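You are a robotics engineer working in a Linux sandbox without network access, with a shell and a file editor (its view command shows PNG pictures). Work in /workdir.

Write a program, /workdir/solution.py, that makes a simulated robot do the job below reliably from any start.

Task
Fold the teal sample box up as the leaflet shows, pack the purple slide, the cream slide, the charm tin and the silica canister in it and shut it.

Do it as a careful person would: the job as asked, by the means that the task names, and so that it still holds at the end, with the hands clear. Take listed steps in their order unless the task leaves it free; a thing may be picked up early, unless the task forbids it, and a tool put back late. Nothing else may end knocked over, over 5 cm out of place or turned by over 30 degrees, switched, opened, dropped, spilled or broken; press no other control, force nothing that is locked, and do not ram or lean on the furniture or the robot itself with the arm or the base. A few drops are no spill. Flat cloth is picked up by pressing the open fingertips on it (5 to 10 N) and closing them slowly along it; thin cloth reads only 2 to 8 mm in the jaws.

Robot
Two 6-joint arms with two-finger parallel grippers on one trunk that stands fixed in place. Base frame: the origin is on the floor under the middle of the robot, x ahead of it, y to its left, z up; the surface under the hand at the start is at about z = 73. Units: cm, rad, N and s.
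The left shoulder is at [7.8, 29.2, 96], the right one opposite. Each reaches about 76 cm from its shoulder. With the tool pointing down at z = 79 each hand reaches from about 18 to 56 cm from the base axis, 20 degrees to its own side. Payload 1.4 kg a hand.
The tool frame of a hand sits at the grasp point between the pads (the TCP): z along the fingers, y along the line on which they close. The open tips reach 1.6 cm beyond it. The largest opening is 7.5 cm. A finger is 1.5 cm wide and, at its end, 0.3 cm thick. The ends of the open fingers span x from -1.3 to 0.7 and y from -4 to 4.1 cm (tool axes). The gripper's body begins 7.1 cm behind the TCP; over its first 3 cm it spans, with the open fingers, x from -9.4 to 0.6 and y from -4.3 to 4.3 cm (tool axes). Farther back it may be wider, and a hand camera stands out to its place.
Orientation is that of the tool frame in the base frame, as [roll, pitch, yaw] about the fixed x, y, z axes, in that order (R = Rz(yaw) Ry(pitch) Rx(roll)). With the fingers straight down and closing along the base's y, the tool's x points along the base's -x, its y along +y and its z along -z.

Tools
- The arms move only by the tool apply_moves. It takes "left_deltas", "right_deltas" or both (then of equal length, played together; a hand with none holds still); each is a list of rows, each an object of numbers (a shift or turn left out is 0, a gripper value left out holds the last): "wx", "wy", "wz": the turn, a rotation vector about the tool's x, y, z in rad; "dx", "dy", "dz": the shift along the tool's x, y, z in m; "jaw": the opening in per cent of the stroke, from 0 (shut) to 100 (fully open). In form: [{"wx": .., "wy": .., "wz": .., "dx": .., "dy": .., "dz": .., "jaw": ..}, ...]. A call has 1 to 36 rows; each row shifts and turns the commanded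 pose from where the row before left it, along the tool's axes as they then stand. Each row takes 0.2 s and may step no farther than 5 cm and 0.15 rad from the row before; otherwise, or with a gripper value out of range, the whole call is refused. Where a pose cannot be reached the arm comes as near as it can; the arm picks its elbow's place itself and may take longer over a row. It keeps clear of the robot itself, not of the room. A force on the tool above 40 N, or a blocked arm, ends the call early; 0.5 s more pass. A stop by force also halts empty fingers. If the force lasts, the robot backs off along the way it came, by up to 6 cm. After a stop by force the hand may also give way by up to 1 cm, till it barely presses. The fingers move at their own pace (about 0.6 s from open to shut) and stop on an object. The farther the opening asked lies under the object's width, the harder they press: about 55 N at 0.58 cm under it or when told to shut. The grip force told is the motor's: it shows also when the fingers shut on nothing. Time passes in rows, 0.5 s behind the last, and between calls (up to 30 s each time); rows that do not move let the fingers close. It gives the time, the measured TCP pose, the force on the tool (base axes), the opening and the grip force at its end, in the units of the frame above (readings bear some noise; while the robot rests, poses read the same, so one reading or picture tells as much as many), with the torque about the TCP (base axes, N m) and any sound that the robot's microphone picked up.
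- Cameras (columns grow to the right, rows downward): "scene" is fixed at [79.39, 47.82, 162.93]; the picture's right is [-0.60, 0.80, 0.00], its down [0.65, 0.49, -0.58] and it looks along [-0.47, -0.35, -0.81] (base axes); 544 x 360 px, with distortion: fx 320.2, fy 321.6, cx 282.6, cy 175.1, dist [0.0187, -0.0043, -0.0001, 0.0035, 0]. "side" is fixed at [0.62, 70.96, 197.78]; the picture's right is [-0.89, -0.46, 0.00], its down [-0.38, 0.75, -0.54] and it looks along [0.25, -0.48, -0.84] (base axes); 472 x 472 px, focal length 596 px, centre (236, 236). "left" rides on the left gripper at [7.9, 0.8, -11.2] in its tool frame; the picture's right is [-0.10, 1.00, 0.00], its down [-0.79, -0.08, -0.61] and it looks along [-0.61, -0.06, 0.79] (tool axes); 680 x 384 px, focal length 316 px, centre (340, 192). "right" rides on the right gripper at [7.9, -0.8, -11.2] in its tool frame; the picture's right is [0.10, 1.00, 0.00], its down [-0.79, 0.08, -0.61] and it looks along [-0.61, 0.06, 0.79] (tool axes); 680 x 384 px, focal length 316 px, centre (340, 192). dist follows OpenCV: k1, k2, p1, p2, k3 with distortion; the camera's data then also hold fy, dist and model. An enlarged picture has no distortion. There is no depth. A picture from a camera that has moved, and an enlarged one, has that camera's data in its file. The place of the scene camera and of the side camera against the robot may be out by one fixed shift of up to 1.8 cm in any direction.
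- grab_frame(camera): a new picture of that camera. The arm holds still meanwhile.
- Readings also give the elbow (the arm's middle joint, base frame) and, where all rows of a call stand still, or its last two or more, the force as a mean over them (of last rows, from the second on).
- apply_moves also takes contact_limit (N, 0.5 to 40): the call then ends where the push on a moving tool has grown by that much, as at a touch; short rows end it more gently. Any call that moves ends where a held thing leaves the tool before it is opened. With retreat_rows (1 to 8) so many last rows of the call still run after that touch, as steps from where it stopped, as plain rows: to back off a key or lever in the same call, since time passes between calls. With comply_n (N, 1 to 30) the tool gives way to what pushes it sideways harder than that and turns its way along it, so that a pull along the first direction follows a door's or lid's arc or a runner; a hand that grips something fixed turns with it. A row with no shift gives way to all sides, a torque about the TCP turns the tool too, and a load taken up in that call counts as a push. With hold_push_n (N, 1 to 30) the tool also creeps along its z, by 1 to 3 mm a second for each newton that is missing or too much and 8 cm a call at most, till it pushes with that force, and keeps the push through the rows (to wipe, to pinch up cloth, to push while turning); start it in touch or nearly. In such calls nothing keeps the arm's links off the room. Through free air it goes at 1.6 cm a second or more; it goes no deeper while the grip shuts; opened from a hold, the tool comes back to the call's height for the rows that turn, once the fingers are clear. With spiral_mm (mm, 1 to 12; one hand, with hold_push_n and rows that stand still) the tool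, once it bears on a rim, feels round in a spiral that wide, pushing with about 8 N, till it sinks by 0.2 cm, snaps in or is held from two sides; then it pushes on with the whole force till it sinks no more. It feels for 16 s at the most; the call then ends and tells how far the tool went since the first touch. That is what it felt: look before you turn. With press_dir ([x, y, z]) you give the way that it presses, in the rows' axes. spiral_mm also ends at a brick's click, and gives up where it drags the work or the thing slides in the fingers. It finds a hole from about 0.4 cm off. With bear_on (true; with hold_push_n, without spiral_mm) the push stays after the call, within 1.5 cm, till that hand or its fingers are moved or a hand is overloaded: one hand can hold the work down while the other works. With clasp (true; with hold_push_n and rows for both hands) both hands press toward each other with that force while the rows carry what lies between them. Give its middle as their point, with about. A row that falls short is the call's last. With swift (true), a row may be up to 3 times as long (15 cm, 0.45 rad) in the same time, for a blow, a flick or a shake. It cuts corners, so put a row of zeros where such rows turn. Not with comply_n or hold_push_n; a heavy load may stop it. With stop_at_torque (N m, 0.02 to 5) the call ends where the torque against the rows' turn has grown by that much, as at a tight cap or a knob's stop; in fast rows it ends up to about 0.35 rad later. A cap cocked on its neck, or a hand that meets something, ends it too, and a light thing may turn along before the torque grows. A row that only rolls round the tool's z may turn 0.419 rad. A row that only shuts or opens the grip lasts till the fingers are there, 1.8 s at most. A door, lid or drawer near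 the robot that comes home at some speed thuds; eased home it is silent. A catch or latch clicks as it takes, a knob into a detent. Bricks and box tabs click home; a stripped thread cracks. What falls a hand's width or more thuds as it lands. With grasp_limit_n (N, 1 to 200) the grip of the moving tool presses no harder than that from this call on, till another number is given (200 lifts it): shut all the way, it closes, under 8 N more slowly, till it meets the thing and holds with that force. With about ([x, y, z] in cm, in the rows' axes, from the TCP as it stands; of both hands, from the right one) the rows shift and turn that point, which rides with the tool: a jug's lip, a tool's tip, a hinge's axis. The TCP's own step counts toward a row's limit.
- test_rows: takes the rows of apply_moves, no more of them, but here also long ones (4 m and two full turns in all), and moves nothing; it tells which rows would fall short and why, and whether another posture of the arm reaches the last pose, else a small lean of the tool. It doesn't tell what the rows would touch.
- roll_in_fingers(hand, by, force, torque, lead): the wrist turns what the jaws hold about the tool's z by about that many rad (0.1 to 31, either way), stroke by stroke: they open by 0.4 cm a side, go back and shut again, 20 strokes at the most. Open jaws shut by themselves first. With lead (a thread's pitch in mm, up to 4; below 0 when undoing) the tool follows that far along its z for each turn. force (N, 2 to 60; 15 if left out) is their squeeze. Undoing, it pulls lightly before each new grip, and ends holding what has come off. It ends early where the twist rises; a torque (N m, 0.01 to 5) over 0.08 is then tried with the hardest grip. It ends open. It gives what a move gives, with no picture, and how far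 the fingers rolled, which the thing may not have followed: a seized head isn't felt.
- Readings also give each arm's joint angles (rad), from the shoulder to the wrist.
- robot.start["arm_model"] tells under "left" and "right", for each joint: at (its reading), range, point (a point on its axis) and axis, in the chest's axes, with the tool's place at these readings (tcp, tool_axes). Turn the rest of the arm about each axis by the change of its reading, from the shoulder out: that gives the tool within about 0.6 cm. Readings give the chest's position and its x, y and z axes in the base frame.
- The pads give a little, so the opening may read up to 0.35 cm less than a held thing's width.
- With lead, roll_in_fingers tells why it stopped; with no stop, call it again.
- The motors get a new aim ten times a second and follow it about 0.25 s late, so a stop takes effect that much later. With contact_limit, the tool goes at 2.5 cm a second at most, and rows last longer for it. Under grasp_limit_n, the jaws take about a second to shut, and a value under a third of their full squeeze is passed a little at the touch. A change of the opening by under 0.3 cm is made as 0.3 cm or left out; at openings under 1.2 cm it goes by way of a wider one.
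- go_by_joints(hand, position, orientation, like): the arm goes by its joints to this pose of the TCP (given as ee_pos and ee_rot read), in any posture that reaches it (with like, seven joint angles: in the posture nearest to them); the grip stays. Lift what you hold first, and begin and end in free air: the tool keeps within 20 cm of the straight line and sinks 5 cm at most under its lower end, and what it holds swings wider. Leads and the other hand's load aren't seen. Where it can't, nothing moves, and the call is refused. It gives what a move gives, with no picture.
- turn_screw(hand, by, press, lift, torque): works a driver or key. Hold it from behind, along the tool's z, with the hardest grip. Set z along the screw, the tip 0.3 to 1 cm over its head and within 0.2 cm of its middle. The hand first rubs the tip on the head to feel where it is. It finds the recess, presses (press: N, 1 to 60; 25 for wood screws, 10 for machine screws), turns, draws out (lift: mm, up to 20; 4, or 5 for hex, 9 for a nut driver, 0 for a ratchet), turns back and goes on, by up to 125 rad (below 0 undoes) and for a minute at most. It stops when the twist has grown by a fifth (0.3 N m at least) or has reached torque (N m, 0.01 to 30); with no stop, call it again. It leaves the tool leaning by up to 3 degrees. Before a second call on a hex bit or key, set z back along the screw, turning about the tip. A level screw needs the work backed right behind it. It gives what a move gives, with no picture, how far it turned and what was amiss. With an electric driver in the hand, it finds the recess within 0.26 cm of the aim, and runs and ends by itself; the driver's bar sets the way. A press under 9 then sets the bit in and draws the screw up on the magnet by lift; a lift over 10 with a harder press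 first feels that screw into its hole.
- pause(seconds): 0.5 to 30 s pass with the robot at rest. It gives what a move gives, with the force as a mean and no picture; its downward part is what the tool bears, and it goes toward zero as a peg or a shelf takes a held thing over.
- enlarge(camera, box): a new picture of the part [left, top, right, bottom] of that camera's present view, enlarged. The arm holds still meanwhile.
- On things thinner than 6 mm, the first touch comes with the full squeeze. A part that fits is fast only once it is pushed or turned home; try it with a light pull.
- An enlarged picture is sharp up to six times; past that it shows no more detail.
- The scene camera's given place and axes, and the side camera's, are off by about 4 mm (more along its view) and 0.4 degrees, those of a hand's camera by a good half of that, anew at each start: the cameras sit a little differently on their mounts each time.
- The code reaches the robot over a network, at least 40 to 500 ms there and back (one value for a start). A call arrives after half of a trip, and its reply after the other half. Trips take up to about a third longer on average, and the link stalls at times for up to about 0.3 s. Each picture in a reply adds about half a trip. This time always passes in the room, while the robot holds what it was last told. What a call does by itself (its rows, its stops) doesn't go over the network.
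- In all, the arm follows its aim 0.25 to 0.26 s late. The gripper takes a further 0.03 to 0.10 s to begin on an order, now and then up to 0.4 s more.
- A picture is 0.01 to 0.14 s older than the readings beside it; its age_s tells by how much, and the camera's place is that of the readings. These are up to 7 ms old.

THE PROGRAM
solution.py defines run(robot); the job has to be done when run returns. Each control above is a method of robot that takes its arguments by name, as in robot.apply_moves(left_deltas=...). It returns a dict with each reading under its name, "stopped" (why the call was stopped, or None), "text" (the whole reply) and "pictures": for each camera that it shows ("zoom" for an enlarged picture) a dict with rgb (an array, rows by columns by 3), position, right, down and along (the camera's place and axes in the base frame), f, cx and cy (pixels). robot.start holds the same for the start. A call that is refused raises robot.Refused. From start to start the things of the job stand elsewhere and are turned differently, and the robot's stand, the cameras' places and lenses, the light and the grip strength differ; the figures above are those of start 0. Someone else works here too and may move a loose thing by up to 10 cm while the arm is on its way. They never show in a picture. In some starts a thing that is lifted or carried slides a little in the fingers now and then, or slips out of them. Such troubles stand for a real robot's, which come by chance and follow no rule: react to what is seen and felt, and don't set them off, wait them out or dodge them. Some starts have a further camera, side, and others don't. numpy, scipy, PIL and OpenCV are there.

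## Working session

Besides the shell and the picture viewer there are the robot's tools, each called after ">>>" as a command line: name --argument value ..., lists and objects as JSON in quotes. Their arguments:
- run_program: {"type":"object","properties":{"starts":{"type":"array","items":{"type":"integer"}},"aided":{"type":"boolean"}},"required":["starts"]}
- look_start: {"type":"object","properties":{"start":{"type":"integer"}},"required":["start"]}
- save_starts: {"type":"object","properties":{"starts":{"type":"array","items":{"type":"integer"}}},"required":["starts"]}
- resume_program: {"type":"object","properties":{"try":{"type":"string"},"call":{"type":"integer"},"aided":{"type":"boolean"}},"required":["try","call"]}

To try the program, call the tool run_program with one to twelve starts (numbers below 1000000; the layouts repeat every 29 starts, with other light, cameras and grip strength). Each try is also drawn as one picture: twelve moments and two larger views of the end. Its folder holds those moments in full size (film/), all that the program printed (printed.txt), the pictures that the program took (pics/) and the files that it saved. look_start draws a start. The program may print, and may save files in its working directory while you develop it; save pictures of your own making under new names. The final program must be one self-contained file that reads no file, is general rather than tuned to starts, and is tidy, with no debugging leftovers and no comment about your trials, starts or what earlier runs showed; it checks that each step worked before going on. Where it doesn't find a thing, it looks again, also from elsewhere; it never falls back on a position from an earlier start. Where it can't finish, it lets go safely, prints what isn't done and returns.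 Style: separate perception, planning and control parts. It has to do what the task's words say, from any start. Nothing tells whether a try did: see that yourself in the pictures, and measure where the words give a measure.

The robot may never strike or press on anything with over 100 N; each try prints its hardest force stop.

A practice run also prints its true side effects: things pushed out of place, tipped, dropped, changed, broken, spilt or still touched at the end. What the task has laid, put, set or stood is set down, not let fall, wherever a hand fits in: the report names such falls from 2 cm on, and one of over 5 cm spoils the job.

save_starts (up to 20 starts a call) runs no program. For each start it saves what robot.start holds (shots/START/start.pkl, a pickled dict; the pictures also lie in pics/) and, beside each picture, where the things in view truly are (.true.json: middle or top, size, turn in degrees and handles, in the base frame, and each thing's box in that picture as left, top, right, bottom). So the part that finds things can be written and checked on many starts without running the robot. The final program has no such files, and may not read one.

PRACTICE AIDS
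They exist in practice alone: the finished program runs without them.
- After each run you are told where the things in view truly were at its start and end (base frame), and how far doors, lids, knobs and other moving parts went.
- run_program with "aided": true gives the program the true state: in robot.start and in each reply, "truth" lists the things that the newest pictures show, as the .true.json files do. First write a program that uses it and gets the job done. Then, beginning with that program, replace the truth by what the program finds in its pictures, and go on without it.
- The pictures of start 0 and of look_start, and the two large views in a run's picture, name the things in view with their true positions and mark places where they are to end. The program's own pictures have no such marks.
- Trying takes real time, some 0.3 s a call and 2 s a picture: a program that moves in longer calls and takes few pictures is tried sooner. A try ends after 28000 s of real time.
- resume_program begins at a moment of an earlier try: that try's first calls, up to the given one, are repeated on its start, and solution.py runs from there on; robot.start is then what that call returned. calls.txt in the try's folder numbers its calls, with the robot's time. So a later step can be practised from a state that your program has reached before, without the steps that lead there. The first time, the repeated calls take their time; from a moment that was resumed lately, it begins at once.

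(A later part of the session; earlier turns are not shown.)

```bash
cd /workdir && cat src/b_perception.py
```

```text
# ======================================================================================================
# Perception: pictures
# ======================================================================================================

def sampled(image, pixels):
    u, v = np.moveaxis(pixels.astype(np.float32), -1, 0)
    return cv2.remap(image, u, v, cv2.INTER_LINEAR, borderMode=cv2.BORDER_REPLICATE)


def read_pose(reading, hand):
    return pose(reading[hand + "_ee_pos"], Rotation.from_euler("xyz", reading[hand + "_ee_rot"]).as_matrix())


def camera_pose(picture):
    axes = Rotation.from_matrix(np.stack([picture[key] for key in ("right", "down", "along")], 1))
    return pose(picture["position"], axes.as_matrix())


class View:
    """A hand camera's picture, its pose (axes: right, down, along) and the arms' readings."""

    def __init__(self, camera, picture, joints, openings):
        self.camera, self.joints, self.openings = camera, dict(joints), dict(openings)
        self.rgb, self.focal = picture["rgb"], picture["f"]
        self.centre = np.array([picture["cx"], picture["cy"]]) - 0.5
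        if "dist" in picture:
            lens, ideal = (np.array([[self.focal, 0, self.centre[0]], [0, fy, self.centre[1]], [0, 0, 1]])
                           for fy in (picture["fy"], self.focal))
            self.rgb = cv2.undistort(self.rgb, lens, np.array(picture["dist"], float), None, ideal)
        self.told = self.pose = camera_pose(picture)
        self.size = np.array(self.rgb.shape[1::-1])
        red, green, blue = np.moveaxis(cv2.GaussianBlur(self.rgb.astype(np.float32), (0, 0), 0.7), -1, 0)
        self.teal = np.minimum(green, 1.15 * blue) - red
        self.tint = self.teal / (green + 20)
        self.hidden = self.blank_mask()
        self.tones = None

    def shrunk(self, factor):
        small = copy.copy(self)
        small.focal, small.centre = self.focal / factor, self.centre / factor
        small.rgb, small.tint, small.hidden = (image[::factor, ::factor] for image in (self.rgb, self.tint, self.hidden))
        return small

    def blank_mask(self):
        return np.zeros(self.rgb.shape[:2], np.uint8)

    def local(self, points):
        return moved(inverse(self.pose), points)

    def pixels(self, points):
        local = self.local(points)
        return local[..., :2] / np.maximum(local[..., 2:], 0.5) * self.focal + self.centre

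    def shows(self, points, border=4):
        pixels = self.pixels(points)
        return (self.local(points)[..., 2] > 3) & ((pixels > border) & (pixels < self.size - 1 - border)).all(-1)

    def bares(self, points):
        """The share of the points that are in the picture and behind no arm."""
        return (self.shows(points) & (sampled(self.hidden, self.pixels(points)[None])[0] == 0)).mean()

    def on_level(self, pixels, z):
        """Where the rays through these pixels meet a level plane."""
        slopes = (np.asarray(pixels, float) - self.centre) / self.focal
        rays = slopes @ self.pose[:3, :2].T + self.pose[:3, 2]
        return self.pose[:3, 3] + rays * (z - self.pose[2, 3]) / rays[..., 2:]

    def paint(self, mask, corners, value=1):
        """Fills a polygon in space, as far as it lies before the camera."""
        local, kept = self.local(corners), []
        for a, b in zip(local, np.roll(local, -1, 0)):
            if a[2] >= 1:
                kept.append(a)
            if (a[2] >= 1) != (b[2] >= 1):
                kept.append(a + (b - a) * (1 - a[2]) / (b[2] - a[2]))
        if len(kept) > 2:
            kept = np.array(kept)
            pixels = kept[:, :2] / kept[:, 2:] * self.focal + self.centre
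            cv2.fillPoly(mask, [np.round(pixels * 8).astype(np.int32)], value, cv2.LINE_8, 3)

    def hide(self, points):
        """Marks the hull of these points as hiding what lies behind."""
        points = points[self.local(points)[:, 2] > 0.7]
        if len(points) > 2:
            cv2.fillConvexPoly(self.hidden, cv2.convexHull(self.pixels(points).astype(np.int32)), 1)


def finger_corners(opening, side):
    return np.array([(x, side * (opening / 2 + y), z) for x, y, z in (
        (0.6, -0.1, 1.7), (-0.9, -0.1, 1.7), (0.6, 0.4, 1.7), (-0.9, 0.4, 1.7), (0.6, -0.1, -7),
        (0.6, 2.7, -6), (0.6, 2.7, -8), (-9, 2.7, -7), (-9, -0.1, -7))])


FINGER_END = np.array([(0.54, 0.06, 1.6), (0.54, 0.29, 1.6), (-0.54, 0.03, 1.6), (0.54, 0.85, -1), (-3, 0.03, -1)])
PALM_CORNERS = np.array(list(itertools.product((0.8, -9.4), (-5.5, 5.5), (-6.6, -10))), float)
BALL = unit([p for p in itertools.product((-1, 0, 1), repeat=3) if any(p)])


def finger_shift(view, corners, fine=4):
    """How far (pixels) a dark finger's end lies from where these corners of it should be; None if it is not made out."""
    pixels = view.pixels(corners)
    origin, size, slack = pixels[0] - (22, 8), np.array([44, 32]), 18
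    wedge = np.ones(size[::-1] * fine, np.uint8)
    cv2.fillConvexPoly(wedge, cv2.convexHull(np.round((pixels - origin) * fine * 8).astype(np.int32)), 0, cv2.LINE_8, 3)
    grid = np.moveaxis(np.mgrid[:(size[1] + 2 * slack) * fine, :(size[0] + 2 * slack) * fine][::-1], 0, -1)
    colour = sampled(np.float32(view.rgb.max(-1) - 0.5 * view.rgb.min(-1)), origin - slack + grid / fine)
    _, match, _, spot = cv2.minMaxLoc(cv2.matchTemplate(colour, np.float32(wedge), cv2.TM_CCOEFF_NORMED))
    return np.array(spot) / fine - slack if match > 0.83 else None


def hide_arms(view, belief):
    view.hidden[:] = 0
    for hand, arm in belief.arms.items():
        tool, joints, _ = arm.chain(belief.actual(hand, view.joints[hand]))
        for side in (1, -1):
            view.hide(moved(tool, finger_corners(view.openings[hand], side)))
        view.hide(moved(tool, PALM_CORNERS))
        if hand != view.camera:
            links = [*joints[1:5], moved(tool, (-4.4, 0, -10)), moved(tool, (8.5, 0, -12.5))]
            for a, b, radius in zip(links, links[1:], (6, 6, 5.5, 5.5, 4)):
                view.hide(np.vstack([a + radius * BALL, b + radius * BALL]))
    view.hidden = cv2.dilate(view.hidden, np.ones((7, 7), np.uint8))


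# ======================================================================================================
# Perception: the edges of the box
# ======================================================================================================

def blank_chart():
    """The flat blank drawn in millimetres, each panel with its number from 1 on."""
    chart = np.zeros((700, 700), np.uint8)
    for i, panel in enumerate(PANELS.values()):
        cv2.fillPoly(chart, [np.round(panel.outline * 10 + 350).astype(np.int32)], i + 1)
    return chart


def panel_at(points):
    """The index of the panel at points of the flat blank; -1 beside it."""
    u, v = np.clip(np.round(points[:, :2] * 10 + 350), 0, 699).astype(int).T
    return CHART[v, u].astype(int) - 1


def rim_samples():
    rims = [edge_samples(panel.outline, 0.5) for panel in PANELS.values()]
    owners = np.concatenate([np.full(len(points), i) for i, (points, _) in enumerate(rims)])
    return *map(np.vstack, zip(*rims)), owners


CHART = blank_chart()
RIM_POINTS, RIM_DIRECTIONS, RIM_OWNERS = rim_samples()
RIM_IS_CUT = panel_at(RIM_POINTS + 0.3 * RIM_DIRECTIONS[:, ::-1] * (1, -1)) < 0
RIM_IS_CUT |= np.isin(RIM_OWNERS, [i for i, name in enumerate(PANELS) if "ear" in name]) & (abs(RIM_POINTS[:, 1]) > 7.4)
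MOVED_BY = np.array([[crease in creases_under(name) for crease in CREASES] for name in PANELS])


@dataclass
class Edges:
    """Points at which the box's teal ends in a picture, with their panels and their outward normals (pixels)."""
    points: np.ndarray
    owners: np.ndarray
    normals: np.ndarray


def covered(box, eye, points):
    """Whether a panel lies between the eye and each point."""
    hits = np.zeros(len(points), bool)
    for i, name in enumerate(PANELS):
        to_panel = inverse(box.frames[name])
        start, rays = moved(to_panel, eye), (points - eye) @ to_panel[:3, :3].T
        share = (CARD * (start[2] > 0) - start[2]) / (rays[:, 2] + 1e-9)
        hits |= (share > 0) & (share < 0.992) & (panel_at(start + share[:, None] * rays) == i)
    return hits


def silhouette(view, box):
    mask = view.blank_mask()
    for name, panel in PANELS.items():
        view.paint(mask, moved(box.frames[name], lifted(panel.outline, CARD / 2)))
    return mask


def outline(view, box, inside=True):
    """The box's silhouette, rounded at the creases, and inside of it the card's cut edges, which are brown."""
    eye = view.pose[:3, 3]
    middles, along, outward, front = np.zeros((4, len(RIM_POINTS), 3))
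    for i, name in enumerate(PANELS):
        frame, own = box.frames[name], RIM_OWNERS == i
        middles[own], along[own] = moved(frame, lifted(RIM_POINTS[own], CARD / 2)), RIM_DIRECTIONS[own] @ frame[:3, :2].T
        outward[own], front[own] = np.cross(along[own], frame[:3, 2]), frame[:3, 2] * np.sign((eye - frame[:3, 3]) @ frame[:3, 2])
    rays = unit(middles - eye)
    aside = unit(np.cross(along, rays))
    aside *= np.sign((aside * outward).sum(1, keepdims=True))
    points = middles + CARD / 2 * np.where(RIM_IS_CUT[:, None], front, aside)
    pixels = view.pixels(middles)
    normals = unit((view.pixels(middles + 0.05 * along) - pixels)[:, ::-1] * (1, -1) + 1e-9)
    normals *= np.sign(((view.pixels(middles + 0.05 * aside) - pixels) * normals).sum(1, keepdims=True))
    cut = RIM_IS_CUT & (((pixels - view.pixels(points)) * normals).sum(1) > 0.8) & inside
    across = sampled(silhouette(view, box), pixels[:, None] + normals[:, None] * np.array([-2.5, 2.5, 4, 5.5])[:, None])
    kept = view.shows(points) & (across[:, 0] > 0) & (cut | ~across[:, 1:].any(1)) & ((rays * front).sum(1) < -0.1)
    kept &= sampled(view.hidden, pixels[None])[0] == 0
    if inside:
        kept[kept] = ~(covered(box, eye, middles[kept]) & across[kept, 1:].any(1))
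    return Edges(points[kept], RIM_OWNERS[kept], normals[kept])


def edge_offsets(view, edges, reach):
    """How far out (pixels) the step from teal to something else lies at each point, and if there is one."""
    if not len(edges.points):
        return np.zeros(0), np.zeros(0, bool)
    steps = np.arange(-reach - 3, reach + 3.01, 0.5)
    pixels = view.pixels(edges.points)[:, None] + edges.normals[:, None] * steps[:, None]
    teal, tint, hidden = (sampled(image, pixels) for image in (view.teal, view.tint, view.hidden))
    inner, outer, steps = tint[:, :-8], np.minimum(tint[:, 6:-2], tint[:, 8:]), steps[4:-4]
    drop = np.where((inner > 0.17) & (outer < 0.6 * inner) & (hidden[:, 8:] == 0), teal[:, 2:-6] - teal[:, 6:-2], 0)
    best = np.argmax(np.cbrt(np.maximum(drop - 3, 0)) * (1 - 0.5 * abs(steps) / (reach + 1)), 1).clip(1, len(steps) - 2)
    for _ in range(3):
        a, b, c = (drop[np.arange(len(best)), best + k] for k in (-1, 0, 1))
        best = (best + (c > b) - (a > b) * 1).clip(1, len(steps) - 2)
    a, b, c = (drop[np.arange(len(best)), best + k] for k in (-1, 0, 1))
    return steps[best] + 0.5 * np.clip(0.5 * (a - c) / np.minimum(a - 2 * b + c, -1e-6), -1, 1), b > 6


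def agreement(view, box):
    """Counts the edge points that the picture bears out, less those that it does not."""
    offsets, found = edge_offsets(view, outline(view, box), 5)
    return (found * np.exp(-(offsets / 3) ** 2) - 0.4).sum()


def mismatch(view, box):
    """The teal that joins the box's silhouette from outside, and what is not teal within it, as shares of its area."""
    small = view.shrunk(2)
    drawn, teal = silhouette(small, box), (small.tint > 0.2) & (small.hidden == 0)
    within, beyond = (cv2.erode(mask, np.ones((7, 7))) > small.hidden for mask in (drawn, 1 - drawn))
    patches = cv2.connectedComponents(cv2.erode(teal.astype(np.uint8), np.ones((3, 3))))[1]
    joined = np.isin(patches, patches[within]) & (patches > 0)
    return np.array([(joined & beyond).sum(), (within & ~teal).sum()]) / (within.sum() + 500)


def climbed(score, state, strides):
    """The best score and state that hill climbing finds; a state is an x and a y, followed by angles."""
    best, steps = score(state), np.diag([1, 1] + [5] * (len(state) - 2))
    for stride in strides:
        for _ in range(4 + 2 * len(state)):
            tries = state + stride * np.vstack([steps, -steps])
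            scores = [score(attempt) for attempt in tries]
            if max(scores) <= best:
                break
            best, state = max(scores), tries[np.argmax(scores)]
    return best, state


def likeliest_box(view, box, loose, anywhere):
    """The box that covers the most teal, with the loose creases at any angle: near its last place, or anywhere."""
    small = view.shrunk(4)
    worth = np.where(small.tint > 0.17, 1.0, -1.0) * (small.hidden == 0)

    def shaped(state):
        return (box.folded(dict(zip(loose, state[3:]))) if loose else box).at(state[:3])

    def score(state):
        return worth[silhouette(small, shaped(state)) > 0].sum()

    if anywhere:
        places = np.array(list(itertools.product((34, 42, 50), (-12, 0, 12), range(0, 360, 20))), float)
    else:
        places = place_of(box.place) + list(itertools.product((-7, 0, 7), (-7, 0, 7), (-20, 0, 20)))
    guesses = sorted((np.r_[place, [box.angles[name] for name in loose]] for place in places), key=score, reverse=True)
    rough = max((climbed(score, guess, (3, 1.5)) for guess in guesses[:10 if anywhere else 4]), key=lambda result: result[0])
    return shaped(climbed(score, rough[1], (0.8, 0.4))[1])


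# ======================================================================================================
# Perception: one Kalman filter for the errors of arms and cameras and for the state of the box
# ======================================================================================================

PLAY = np.radians([0.12, 0.15, 0.15, 0.3, 0.3, 0.3])
PLAY_RANGE = 0.8


@dataclass
class Fit:
    """A state that suits a picture, the panels of the edge points sought in it, and which of them were there."""
    mean: np.ndarray
    cov: np.ndarray
    box: Box
    owners: np.ndarray
    fitting: np.ndarray

    def share(self):
        return self.fitting.sum() / max(1, len(self.fitting))

    def score(self):
        return (self.fitting - 0.4).sum()

    def shows(self, name):
        """Whether the edges that hang on this crease were made out."""
        fitting = self.fitting[MOVED_BY[self.owners, CREASES.index(name)]]
        return fitting.sum() >= max(7, 0.7 * len(fitting))

    def is_sound(self, view):
        """Whether most edges were found, and the areas agree too; an open box may show samples."""
        spill, holes = mismatch(view, self.box)
        shut = self.box.angles["back"] + self.box.angles["lid"] > 150
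        return self.share() > 0.65 and self.fitting.sum() > 15 and spill < 0.1 and holes < (0.12 if shut else 0.5)


class Belief:
    """Holds each joint's fixed offset and its changing play, the cameras' mounts, and the box."""

    def __init__(self, start):
< truncated lines 313-378 >
...unt[:3], turned(mount[3:]))
        for part in ("offset", "play"):
            slopes[:, self.slots[hand, part]] = arm.jacobian(joints, view.pose[:3, 3])
        slopes[:, self.slots[hand, "mount"]] = np.kron(np.eye(2), view.pose[:3, :3])
        return slopes

    def align(self, view):
        """Learns how the camera sits on its mount from where the ends of the open fingers show."""
        hand, mount = view.camera, self.slots[view.camera, "mount"]
        tool = self.arms[hand].tool(self.actual(hand, view.joints[hand]))
        self.locate(view)
        ends = [moved(tool, (FINGER_END + EY * view.openings[hand] / 2) * (1, side, 1)) for side in (1, -1)]
        shifts = [finger_shift(view, corners) for corners in ends]
        if view.openings[hand] < 5 or any(shift is None for shift in shifts):
            return
        slopes = np.zeros((4, len(self.mean)))
        for row, (corners, normal) in zip(slopes, itertools.product(ends, np.eye(2))):
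            local = view.local(corners[0])
            gradient = np.append(normal, -normal @ local[:2] / local[2]) * view.focal / local[2]
            row[mount] = -np.r_[gradient, np.cross(local, gradient)]
        noise = np.kron(np.full((2, 2), 3.0) + 0.3 * np.eye(2), np.eye(2))
        gain = self.cov @ slopes.T @ np.linalg.inv(slopes @ self.cov @ slopes.T + noise)
        self.mean = self.mean + gain @ np.concatenate(shifts)
        self.cov = self.cov - gain @ slopes @ self.cov

    def edge_slopes(self, view, box, edges, camera_slopes):
        """How each edge point moves along its normal with each entry of the state."""
        local, points = view.local(edges.points), edges.points
        depthwise = -(edges.normals * local[:, :2]).sum(1) / local[:, 2]
        gradient = (np.c_[edges.normals, depthwise] * view.focal / local[:, 2:]) @ view.pose[:3, :3].T
        slopes = -np.c_[gradient, np.cross(points - view.pose[:3, 3], gradient)] @ camera_slopes

        def turning(point, axis):
            return np.radians(np.cross(points - point, gradient) @ axis)

        slopes[:, self.slots["place"]] = np.c_[gradient[:, :2], turning(box.place[:3, 3], EZ)]
        folds = np.stack([turning(*box.crease(name)) for name in CREASES], 1)
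        slopes[:, self.slots["creases"]] = folds * MOVED_BY[edges.owners]
        return slopes

    def fit(self, view, guess, reaches):
        """Iterated update from a first guess, with edges sought ever nearer; changes nothing yet."""
        prior, root = self.mean, np.linalg.cholesky(self.cov + 1e-12 * np.eye(len(self.mean)))
        whitened = np.linalg.solve(root, guess - prior)
        for reach in reaches:
            self.mean = prior + root @ whitened
            box, camera_slopes = self.box, self.locate(view)
            edges = outline(view, box, inside=reach <= 8)
            offsets, found = edge_offsets(view, edges, reach)
            slopes, step = self.edge_slopes(view, box, edges, camera_slopes) @ root, 0 * whitened
            for scale in max(0.5, reach / 5) * np.array([2, 2, 1, 1, 1, 1]):
                weights = found / (12 * (scale ** 2 + (offsets - slopes @ step) ** 2))
                information = slopes.T @ (slopes * weights[:, None]) + np.eye(len(prior))
                step = np.linalg.solve(information, slopes.T @ (weights * offsets) - whitened)
            whitened = whitened + step
        self.mean = prior + root @ whitened
        self.locate(view)
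        fit = Fit(self.mean, root @ np.linalg.solve(information, root.T), self.box, edges.owners,
                  found & (abs(offsets - slopes @ step) < 1.1 + 0.05 * view.focal / view.local(edges.points)[:, 2]))
        self.mean = prior
        return fit

    def with_best_angle(self, view, fit, name):
        """A guess with one crease at the angle that suits the picture best."""
        index = self.slots["creases"].start + CREASES.index(name)
        expected, spread = self.mean[index], math.sqrt(self.cov[index, index])
        angles = np.arange(max(-55 if "ear" in name else 0, expected - 3 * spread), min(130, expected + 3 * spread), 2.5)
        guess = fit.mean.copy()
        guess[index] = max(angles, key=lambda angle: agreement(view, fit.box.folded({name: angle}))
                           - ((angle - expected) / spread) ** 2 / 2)
        return guess

    def best_fit(self, view, guess):
        """Fits the whole, then each crease that is in doubt; None if the picture does not bear the result out."""
        fit = max((self.fit(view, guess, (30, 20, 12, 8, 8, 5, 3)[first:]) for first in (0, 2, 3)), key=Fit.score)
        for name in self.doubtful():
            fit = self.fit(view, self.with_best_angle(view, fit, name), (5, 3))
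        fit = self.fit(view, fit.mean, (3,))
        return fit if fit.is_sound(view) else None

    def better_fit(self, view, fit, angles):
        """Tries other angles for some creases; they take the place of the expected ones if they suit the picture better."""
        expected = self.mean.copy()
        self["creases"][:] = list((self.box.angles | angles).values())
        rival = self.best_fit(view, self.mean)
        if rival and (not fit or rival.score() > fit.score() and rival.share() > fit.share()):
            return rival
        self.mean = expected
        return fit

    def update(self, view, anywhere=False, otherwise=None):
        """Takes a hand camera's picture in, if the box can be made out in it; returns the fit or None."""
        self.carry_play(view.camera, view.joints[view.camera])
        self.loosen("creases", [np.clip(abs(angle) / 25, 0.1, 1) * (self.spread(name) < 2.5) for name, angle in self.box.angles.items()])
        self.align(view)
        self.locate(view)
        hide_arms(view, self)
        fit = None if anywhere else self.best_fit(view, self.mean)
        if otherwise and (not fit or fit.share() < 0.95):
            fit = self.better_fit(view, fit, otherwise)
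        if not fit or fit.share() < 0.8:
            self.locate(view)
            guess, known = self.mean.copy(), self.cov.copy()
            likeliest = likeliest_box(view, self.box, [name for name in CREASES if self.spread(name) > 6], anywhere)
            guess[:3 + len(CREASES)] = *place_of(likeliest.place), *likeliest.angles.values()
            guess[2] = self.mean[2] + wrapped(guess[2] - self.mean[2])
            self.loosen("place", (50, 50, 500) if anywhere else (5, 5, 15))
            elsewhere, self.cov = self.best_fit(view, guess), known
            if elsewhere and elsewhere.share() > 0.8 and elsewhere.score() > (1.3 * fit.score() if fit else 0) + 12:
                fit = elsewhere
        if fit:
            unseen = {name: (self.box.angles[name], self.spread(name)) for name in self.doubtful() if not fit.shows(name)}
            self.mean, self.cov = fit.mean, fit.cov
            for name, (angle, spread) in unseen.items():
                self.expect({name: angle}, spread)
        self.locate(view)
        return fit


# ======================================================================================================
# Perception: the samples and the table
# ======================================================================================================

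def shades(view):
    """Each pixel's redness, blueness and brightness, as logarithms."""
    red, green, blue = np.moveaxis(np.log(cv2.GaussianBlur(view.rgb.astype(np.float32), (0, 0), 1) + 4), -1, 0)
    return np.dstack([red - green, blue - green, green])


def table_shade(views, box):
    """The table's colour as one camera shows it, taken from all round the blank."""
    found = [(0.19, -0.22, 4.7)]
    for view in views:
        near, far = (cv2.dilate(silhouette(view, box), np.ones((size, size))) for size in (11, 41))
        found.append(shades(view)[(far > near) & (view.hidden == 0) & (view.tint < 0.05)])
    return np.median(np.vstack(found), 0)


class Tones:
    """Which pixels of a view show the bare table, and which the samples' colours."""

    def __init__(self, view, table):
        shade = shades(view) - table
        brown = (abs(shade[..., :2]) < (0.05, 0.06)).all(-1) & (view.hidden == 0)
        shade -= np.median(shade[brown], 0) if brown.mean() > 0.01 else 0
        plain = (abs(shade) < (0.06, 0.07, 0.6)).all(-1) & (view.hidden == 0)
        sums = cv2.blur(np.dstack([shade, np.ones(plain.shape)]) * plain[..., None], (161, 161))
        redness, blueness, brightness = np.moveaxis(shade - sums[..., :3] / (sums[..., 3:] + 0.02), -1, 0)
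        self.bare = (abs(redness) < 0.065) & (abs(blueness) < 0.085) & (brightness < 0.3)
        rosy = (redness > 0.15) & (blueness > 0.17) & (blueness < redness + 0.2)
        self.purple = (blueness > 0.33) & (redness > -0.25) & (brightness < 0.4) & ~rosy
        self.pale = ~self.bare & (redness > -0.3) & (abs(blueness - 0.15) < 0.27) & (brightness > -0.2) & ~self.purple | rosy
        self.pink = self.pale & (redness > -0.08) & (blueness > 0.17)


def figure(view, sample):
    """The sample's silhouette in a view; of the tin only the top, since its side mirrors the table."""
    mask = view.blank_mask()
    for part in sample.parts:
        shown = part[part[:, 2] > 0] if sample.parts is TIN else part
        pixels = view.pixels(moved(flat_pose(*sample.place), shown))
        cv2.fillConvexPoly(mask, cv2.convexHull(np.round(pixels * 8).astype(np.int32)), 1, cv2.LINE_8, 3)
    return mask


def blob_places(view, coloured, sample):
    """First guesses from the patches of a sample's colour that have about its size."""
    count, labels, stats, _ = cv2.connectedComponentsWithStats(cv2.erode(coloured.astype(np.uint8), np.ones((3, 3))))
    for i in np.flatnonzero(stats[1:, cv2.CC_STAT_AREA] > 25) + 1:
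        points = view.on_level(np.argwhere(labels == i)[::3, ::-1], TABLE + 1.8)
        spreads, axes = np.linalg.eigh(np.cov(points[:, :2].T))
        length = 4 * math.sqrt(spreads[1])
        if view.local(points)[:, 2].min() > 5 and (7 < length < 19 if sample.is_slide else 1.5 < length < 6):
            yield np.array([*points.mean(0)[:2], heading(axes[:, 1]) + 90])


def sightings(view, box, sample):
    """The places at which a view may show the sample, each with its credibility from 0 to 1."""
    tones, visible = view.tones, view.hidden == 0
    coloured = (tones.purple if "purple" in sample.name else tones.pale) & visible
    worth = (2 * coloured.astype(np.float32) - 1) * visible
    ground = tones.bare | (silhouette(view, box) > 0) & ~coloured

    def score(place):
        mask = figure(view, sample.at(place))
        return cv2.mean(worth, mask)[0] * cv2.countNonZero(mask)

    guesses = list(blob_places(view, coloured, sample))
    if sample.place is not None and view.shows(sample.cloud()).mean() > 0.5:
        guesses.append(sample.place)
    for guess in guesses:
        fits = [climbed(score, guess + (0, 0, turn), (0.8, 0.3, 0.1)) for turn in ((0, 180) if sample.is_slide else (0,))]
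        seen = sample.at(max(fits, key=lambda fit: fit[0])[1] * (1, 1, sample.is_slide))
        mask, cloud = figure(view, seen), seen.cloud()
        distance = cv2.distanceTransform(1 - mask, cv2.DIST_L2, 3) * view.local(cloud)[:, 2].mean() / view.focal
        inside, ring = (mask > 0) & visible, (distance > 0.3) & (distance < 1.2) & visible
        if view.bares(cloud) > 0.5 and inside.any() and ring.any():
            pink = tones.pink[inside].mean()
            hue = 0.6 + 0.4 * pink if sample.parts is TIN else 1 - 0.7 * pink
            yield view.bares(cloud) * coloured[inside].mean() * ground[ring].mean() * hue, seen


def is_gone(view, sample):
    """Whether a view shows the bare table where the sample was."""
    return view.bares(sample.cloud()) > 0.9 and view.tones.bare[figure(view, sample) > 0].mean() > 0.6


def best_sighting(views, box, sample, plausible):
    """The sample where the views agree on it most, or None."""
    found = [(weight, seen) for view in views for weight, seen in sightings(view, box, sample)
             if weight > 0.55 and plausible(seen)]

    def support(sighting):
        return sighting[0] + sum(weight ** 2 for weight, seen in found if seen.distance(sighting[1]) < 3)

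    return max(found, key=support)[1] if found else None


CELL = 0.5
CELLS = np.stack(np.meshgrid(np.arange(5, 95, CELL), np.arange(-80, 80, CELL), [TABLE], indexing="ij"), -1)[:, :, 0]


def cells_near(points, distance):
    return cKDTree(points[:, :2]).query(CELLS[..., :2], distance_upper_bound=distance)[0] < distance


class Table:
    """The table's near edge and right end, and what stands on it besides the things of the job."""

    def __init__(self, views, known):
        seen = bare = 0
        for view in views:
            pixels = view.pixels(CELLS)
            shown = view.shows(CELLS, 0) & (sampled(view.hidden, pixels) == 0) & (unit(view.pose[:3, 3] - CELLS)[..., 2] > 0.45)
            seen, bare = seen + shown, bare + shown * sampled(view.tones.bare.astype(np.uint8), pixels)
        share, known = bare / np.maximum(seen, 1), cells_near(known, 2)
        worth = np.where(seen > 0, 2 * share - 1, -0.05) * ~known * (CELLS[..., :2] < (62, 35)).all(-1)
        self.frame = self.corner(worth * ((worth > 0) | (np.cumsum(worth > 0.9, 0) < 12)))
        taken = (share < 0.25) & (seen > 0) & ~known & (self.inset(CELLS) > 2)
        taken = cv2.morphologyEx(taken.astype(np.uint8), cv2.MORPH_OPEN, np.ones((7, 7))) > 0
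        self.obstacles = self.relief(taken)
        self.free = CELLS[(seen > 0) & ~taken & (self.inset(CELLS) > 0)]

    @staticmethod
    def corner(worth):
        """The frame whose first quadrant takes in the most worth."""
        def best(yaw):
            local = CELLS[..., :2].reshape(-1, 2) @ rotation(EZ, yaw)[:2, :2]
            bins = np.arange(5, 75, CELL), np.arange(-85, 70, CELL)
            sums = np.histogram2d(*local.T, bins, weights=worth.ravel())[0][::-1, ::-1].cumsum(0).cumsum(1)[::-1, ::-1]
            i, j = np.unravel_index(sums.argmax(), sums.shape)
            return sums.max(), flat_pose(0, 0, yaw) @ pose((bins[0][i], bins[1][j], 0))

        return max(map(best, np.arange(-5, 5.1, 0.5)), key=lambda result: result[0])[1]

    def relief(self, taken):
        """Points on the obstacles: what stands at the back is taken to be tall and to lean away, the rest to be low."""
        behind = moved(inverse(self.frame), CELLS)[..., 0] > 37
        low = taken & (np.cumsum(taken & ~behind, 0) > 0) & (np.cumsum(np.diff(taken, axis=0, prepend=0) > 0, 0) == 1)
        heights = np.where(low, 7, np.minimum(2 * CELL * np.cumsum(taken & ~low, 0), 35))
        rim = taken & (cv2.erode(taken.astype(np.uint8), np.ones((3, 3))) == 0)
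        points = CELLS + heights[..., None] * EZ
        return np.vstack([points[::4, ::4][taken[::4, ::4]], points[rim][::3], CELLS[rim & low][::3] + 3 * EZ])

    def inset(self, points):
        """How far points lie in from the table's edges."""
        return moved(inverse(self.frame), points)[..., :2].min(-1)
```

```bash
cd /workdir && cat src/d_control.py
```

```text
# ======================================================================================================
# Control
# ======================================================================================================

MOST_ROWS = 36


def row_between(A, B):
    step = inverse(A) @ B
    values = (*step[:3, 3] / 100, *turn_vector(step[:3, :3]))
    return dict(zip(("dx", "dy", "dz", "wx", "wy", "wz"), map(float, values)))


def legs(starts, goals, pace):
    """For each hand the poses from its start to its goal, in as many even steps as the slowest needs."""
    gaps = [gap(starts[hand], goals[hand]) for hand in goals]
    count = max(math.ceil(max(distance / pace, angle / min(0.145, 0.04 * pace), 1)) for distance, angle in gaps)
    return [{hand: between(starts[hand], goals[hand], (i + 1) / count) for hand in goals} for i in range(count)]


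class Stopped(Exception):
    """A move ended early."""


class Arms:
    """Turns aims into rows, and keeps track of what is commanded and what is read."""

    def __init__(self, robot, belief):
        self.robot, self.belief = robot, belief
        self.grips = dict.fromkeys(HANDS, FULL_GRIP)
        self.carrying = dict.fromkeys(HANDS, False)
        self.clicks = 0
        self.take(robot.start)
        self.commands = dict(self.poses)
        self.told_openings = dict(self.openings)

    def take(self, reading):
        self.reading = reading
        self.clicks += str(reading.get("heard")).count("click")
        self.poses = {hand: read_pose(reading, hand) for hand in HANDS}
        self.joints = {hand: self.belief.arms[hand].solve(self.poses[hand])[0] for hand in HANDS}
        self.openings = {hand: reading[hand + "_gripper_width"] for hand in HANDS}

    def tool(self, hand):
        """Where the tool truly is."""
        return self.belief.arms[hand].tool(self.belief.actual(hand, self.joints[hand]))

    def view(self, camera):
        picture = self.robot.grab_frame(camera=camera)["pictures"][camera]
        return View(camera, picture, self.joints, self.openings)

    def trailing(self, hand, aim):
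        """How far the tool trails an aim along its push, and how far one more newton would bring it."""
        arm, way = self.belief.arms[hand], unit(aim.push)
        joints = self.belief.actual(hand, self.joints[hand])
        levers = arm.torques(joints, aim.at, way)
        tool = arm.tool(joints - LINK_GIVE * arm.torques(joints, aim.at, aim.push))
        return (moved(aim.pose, aim.at) - moved(tool, aim.at)) @ way, 100 * levers ** 2 @ (MOTOR_GIVE + LINK_GIVE)

    def follow(self, hand, aims):
        """Takes the aims in turn; at those that are felt, the push is fitted to what the card needs."""
        extra, batch = 0.0, []
        for aim in aims:
            if not (aim.feel and np.any(aim.push)):
                batch.append(aim)
            else:
                planned = np.linalg.norm(aim.push)
                aim = replace(aim, push=max(planned + extra, 0.1) * unit(aim.push))
                self.pass_through({hand: batch + [aim]})
                lag, give = self.trailing(hand, aim)
                extra, batch = np.clip(extra + 0.7 * lag / give, -0.8 * planned, 8), []
        if batch:
            self.pass_through({hand: batch})

    def pass_through(self, aims):
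        """Takes the hands through equally long lists of aims, in step; the first hand's set pace and grip."""
        goals = {hand: self.belief.arms[hand].tool(commanded_joints(self.belief, hand, aims[hand])[0]) for hand in aims}
        for grip, leading in itertools.groupby(enumerate(next(iter(aims.values()))), lambda item: item[1].grip):
            path, last = [], self.commands
            for i, aim in leading:
                goal, openings = {hand: goals[hand][i] for hand in aims}, {hand: aims[hand][i].opening for hand in aims}
                path += [(poses, openings) for poses in legs(last, goal, aim.pace) + [goal] * aim.wait]
                last = goal
            self.play(path, grip)

    def play(self, path, grip):
        """Plays a path of (poses, openings). Card that slides out of the fingers does not end it.

        A stop makes both arms go slack, so a hand that holds the box down has to lean on it anew.
        """
        while path:
            wanted = dict(self.commands)
            why = self.send(path[:MOST_ROWS], grip)
            if not why:
                path = path[MOST_ROWS:]
                continue
            row = re.search(r"row (\d+)", why)
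            if "left the tool" not in why or not row or any(self.carrying[hand] for hand in path[0][0]):
                raise Stopped(why)
            path = path[min(int(row.group(1)), len(path) - 1):]
            for goals in ({hand: wanted[hand] for hand in HANDS if hand not in path[0][0]}, path[0][0]):
                if goals:
                    self.send([(poses, self.told_openings | path[0][1]) for poses in legs(self.commands, goals, 3)], None)

    def send(self, path, grip):
        """One call of the robot; returns why it ended early, if it did."""
        arguments = {}
        for hand in path[0][0]:
            rows = arguments[hand + "_deltas"] = []
            for poses, openings in path:
                rows.append(row_between(self.commands[hand], poses[hand]))
                if len(rows) == 1 or openings[hand] != self.told_openings[hand]:
                    rows[-1]["jaw"] = float(np.clip(100 * openings[hand] / FULL_OPENING, 0, 100))
                self.commands[hand], self.told_openings[hand] = poses[hand], openings[hand]
            if grip not in (None, self.grips[hand]):
                arguments["grasp_limit_n"] = self.grips[hand] = grip
        self.take(self.robot.apply_moves(**arguments))
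        why = self.reading["stopped"] or ("out of reach" if "out of reach" in self.reading["text"] else None)
        if why:
            self.commands = dict(self.poses)
        return why

    def travel(self, hand, poses, aim):
        """Takes a hand through free air to an aim."""
        aims = [Aim(T, aim.opening, pace=4, grip=aim.grip) for T in poses]
        self.follow(hand, aims[:-1] + [replace(aim, pace=2.5, wait=2)])
        distance, angle = gap(self.commands[hand], self.poses[hand])
        if distance > 0.6 or angle > 0.025:
            self.commands[hand] = self.poses[hand]
            self.follow(hand, [replace(aim, wait=2)])

    def set_fingers(self, hand, opening):
        if abs(opening - self.told_openings[hand]) > 0.5:
            self.play([({hand: self.commands[hand]}, {hand: opening})] * 4, FULL_GRIP)

    def allows(self, paths):
        """Asks the robot whether the hands can take these poses, one after the other, with the fingers as they are."""
        total = sum(len(path) for path in paths.values())
        rows, done = {}, 0
        for hand, path in paths.items():
            poses = [self.commands[hand], *path]
            moves = [row_between(a, b) for a, b in zip(poses, poses[1:])]
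            rows[hand + "_deltas"] = [{"dx": 0.0}] * done + moves + [{"dx": 0.0}] * (total - done - len(moves))
            done += len(moves)
        try:
            return not any("fall short" in key for key in self.robot.test_rows(**rows))
        except self.robot.Refused:
            return False
```

```bash
cd /workdir && sed -n 308,382p src/b_perception.py
```

```text
class Belief:
    """Holds each joint's fixed offset and its changing play, the cameras' mounts, and the box."""

    def __init__(self, start):
        self.arms = {hand: Kinematics(start, hand) for hand in HANDS}
        self.cameras = {hand: inverse(read_pose(start, hand)) @ camera_pose(start["pictures"][hand]) for hand in HANDS}
        spreads = {"place": (50, 50, 90), "creases": [0.3] * len(CREASES)}
        for hand in HANDS:
            spreads[hand, "offset"] = np.radians([1.2, 1.5, 1.7, 2.2, 2, 2])
            spreads[hand, "play"] = PLAY
            spreads[hand, "mount"] = [0.2] * 3 + [0.005] * 3
        ends = np.cumsum([len(spread) for spread in spreads.values()])
        self.slots = {key: slice(end - len(spreads[key]), end) for key, end in zip(spreads, ends)}
        self.mean = np.zeros(ends[-1])
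        self.cov = np.diag(np.concatenate(list(spreads.values())) ** 2)
        self.last_joints = {hand: np.zeros(6) for hand in HANDS}

    def __getitem__(self, key):
        return self.mean[self.slots[key]]

    @property
    def box(self):
        return Box(flat_pose(*self["place"]), dict(zip(CREASES, self["creases"])))

    def nearness(self, hand, joints):
        """How much of the play that was seen last still holds at these joints."""
        distance = np.linalg.norm(joints - self.last_joints[hand], axis=-1, keepdims=True)
        return np.exp(-(distance / PLAY_RANGE) ** 2)

    def joint_errors(self, hand, joints):
        return self[hand, "offset"] + self[hand, "play"] * self.nearness(hand, joints) + self.arms[hand].sag(joints)

    def actual(self, hand, joints):
        return joints + self.joint_errors(hand, joints)

    def forget(self, index, spread, value=None):
        """Sets entries anew, with no tie to what was known."""
        index = np.atleast_1d(np.arange(len(self.mean))[index])
        self.cov[index] = self.cov[:, index] = 0
        self.cov[index, index] = np.square(spread)
        if value is not None:
            self.mean[index] = value

    def expect(self, angles, spread):
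        for name, angle in angles.items():
            self.forget(self.slots["creases"].start + CREASES.index(name), spread, angle)

    def spread(self, name):
        return math.sqrt(np.diag(self.cov)[self.slots["creases"]][CREASES.index(name)])

    def doubtful(self):
        return [name for name in CREASES if self.spread(name) > 3]

    def loosen(self, key, spread):
        slot = self.slots[key]
        self.cov[slot, slot] += np.diag(np.square(spread))

    def carry_play(self, hand, joints):
        slot, kept = self.slots[hand, "play"], self.nearness(hand, joints)[0]
        self.mean[slot] *= kept
        self.cov[slot] *= kept
        self.cov[:, slot] *= kept
        self.loosen((hand, "play"), PLAY * math.sqrt(1.05 - kept ** 2))
        self.last_joints[hand] = joints

    def locate(self, view):
        """Sets the view's camera pose; returns how it shifts and turns with each entry of the state."""
        hand, slopes = view.camera, np.zeros((6, len(self.mean)))
        arm, joints, mount = self.arms[hand], self.actual(hand, view.joints[hand]), self[hand, "mount"]
        view.pose = arm.tool(joints) @ inverse(arm.tool(view.joints[hand])) @ view.told @ pose(mount[:3], turned(mount[3:]))
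        for part in ("offset", "play"):
            slopes[:, self.slots[hand, part]] = arm.jacobian(joints, view.pose[:3, 3])
        slopes[:, self.slots[hand, "mount"]] = np.kron(np.eye(2), view.pose[:3, :3])
        return slopes
```

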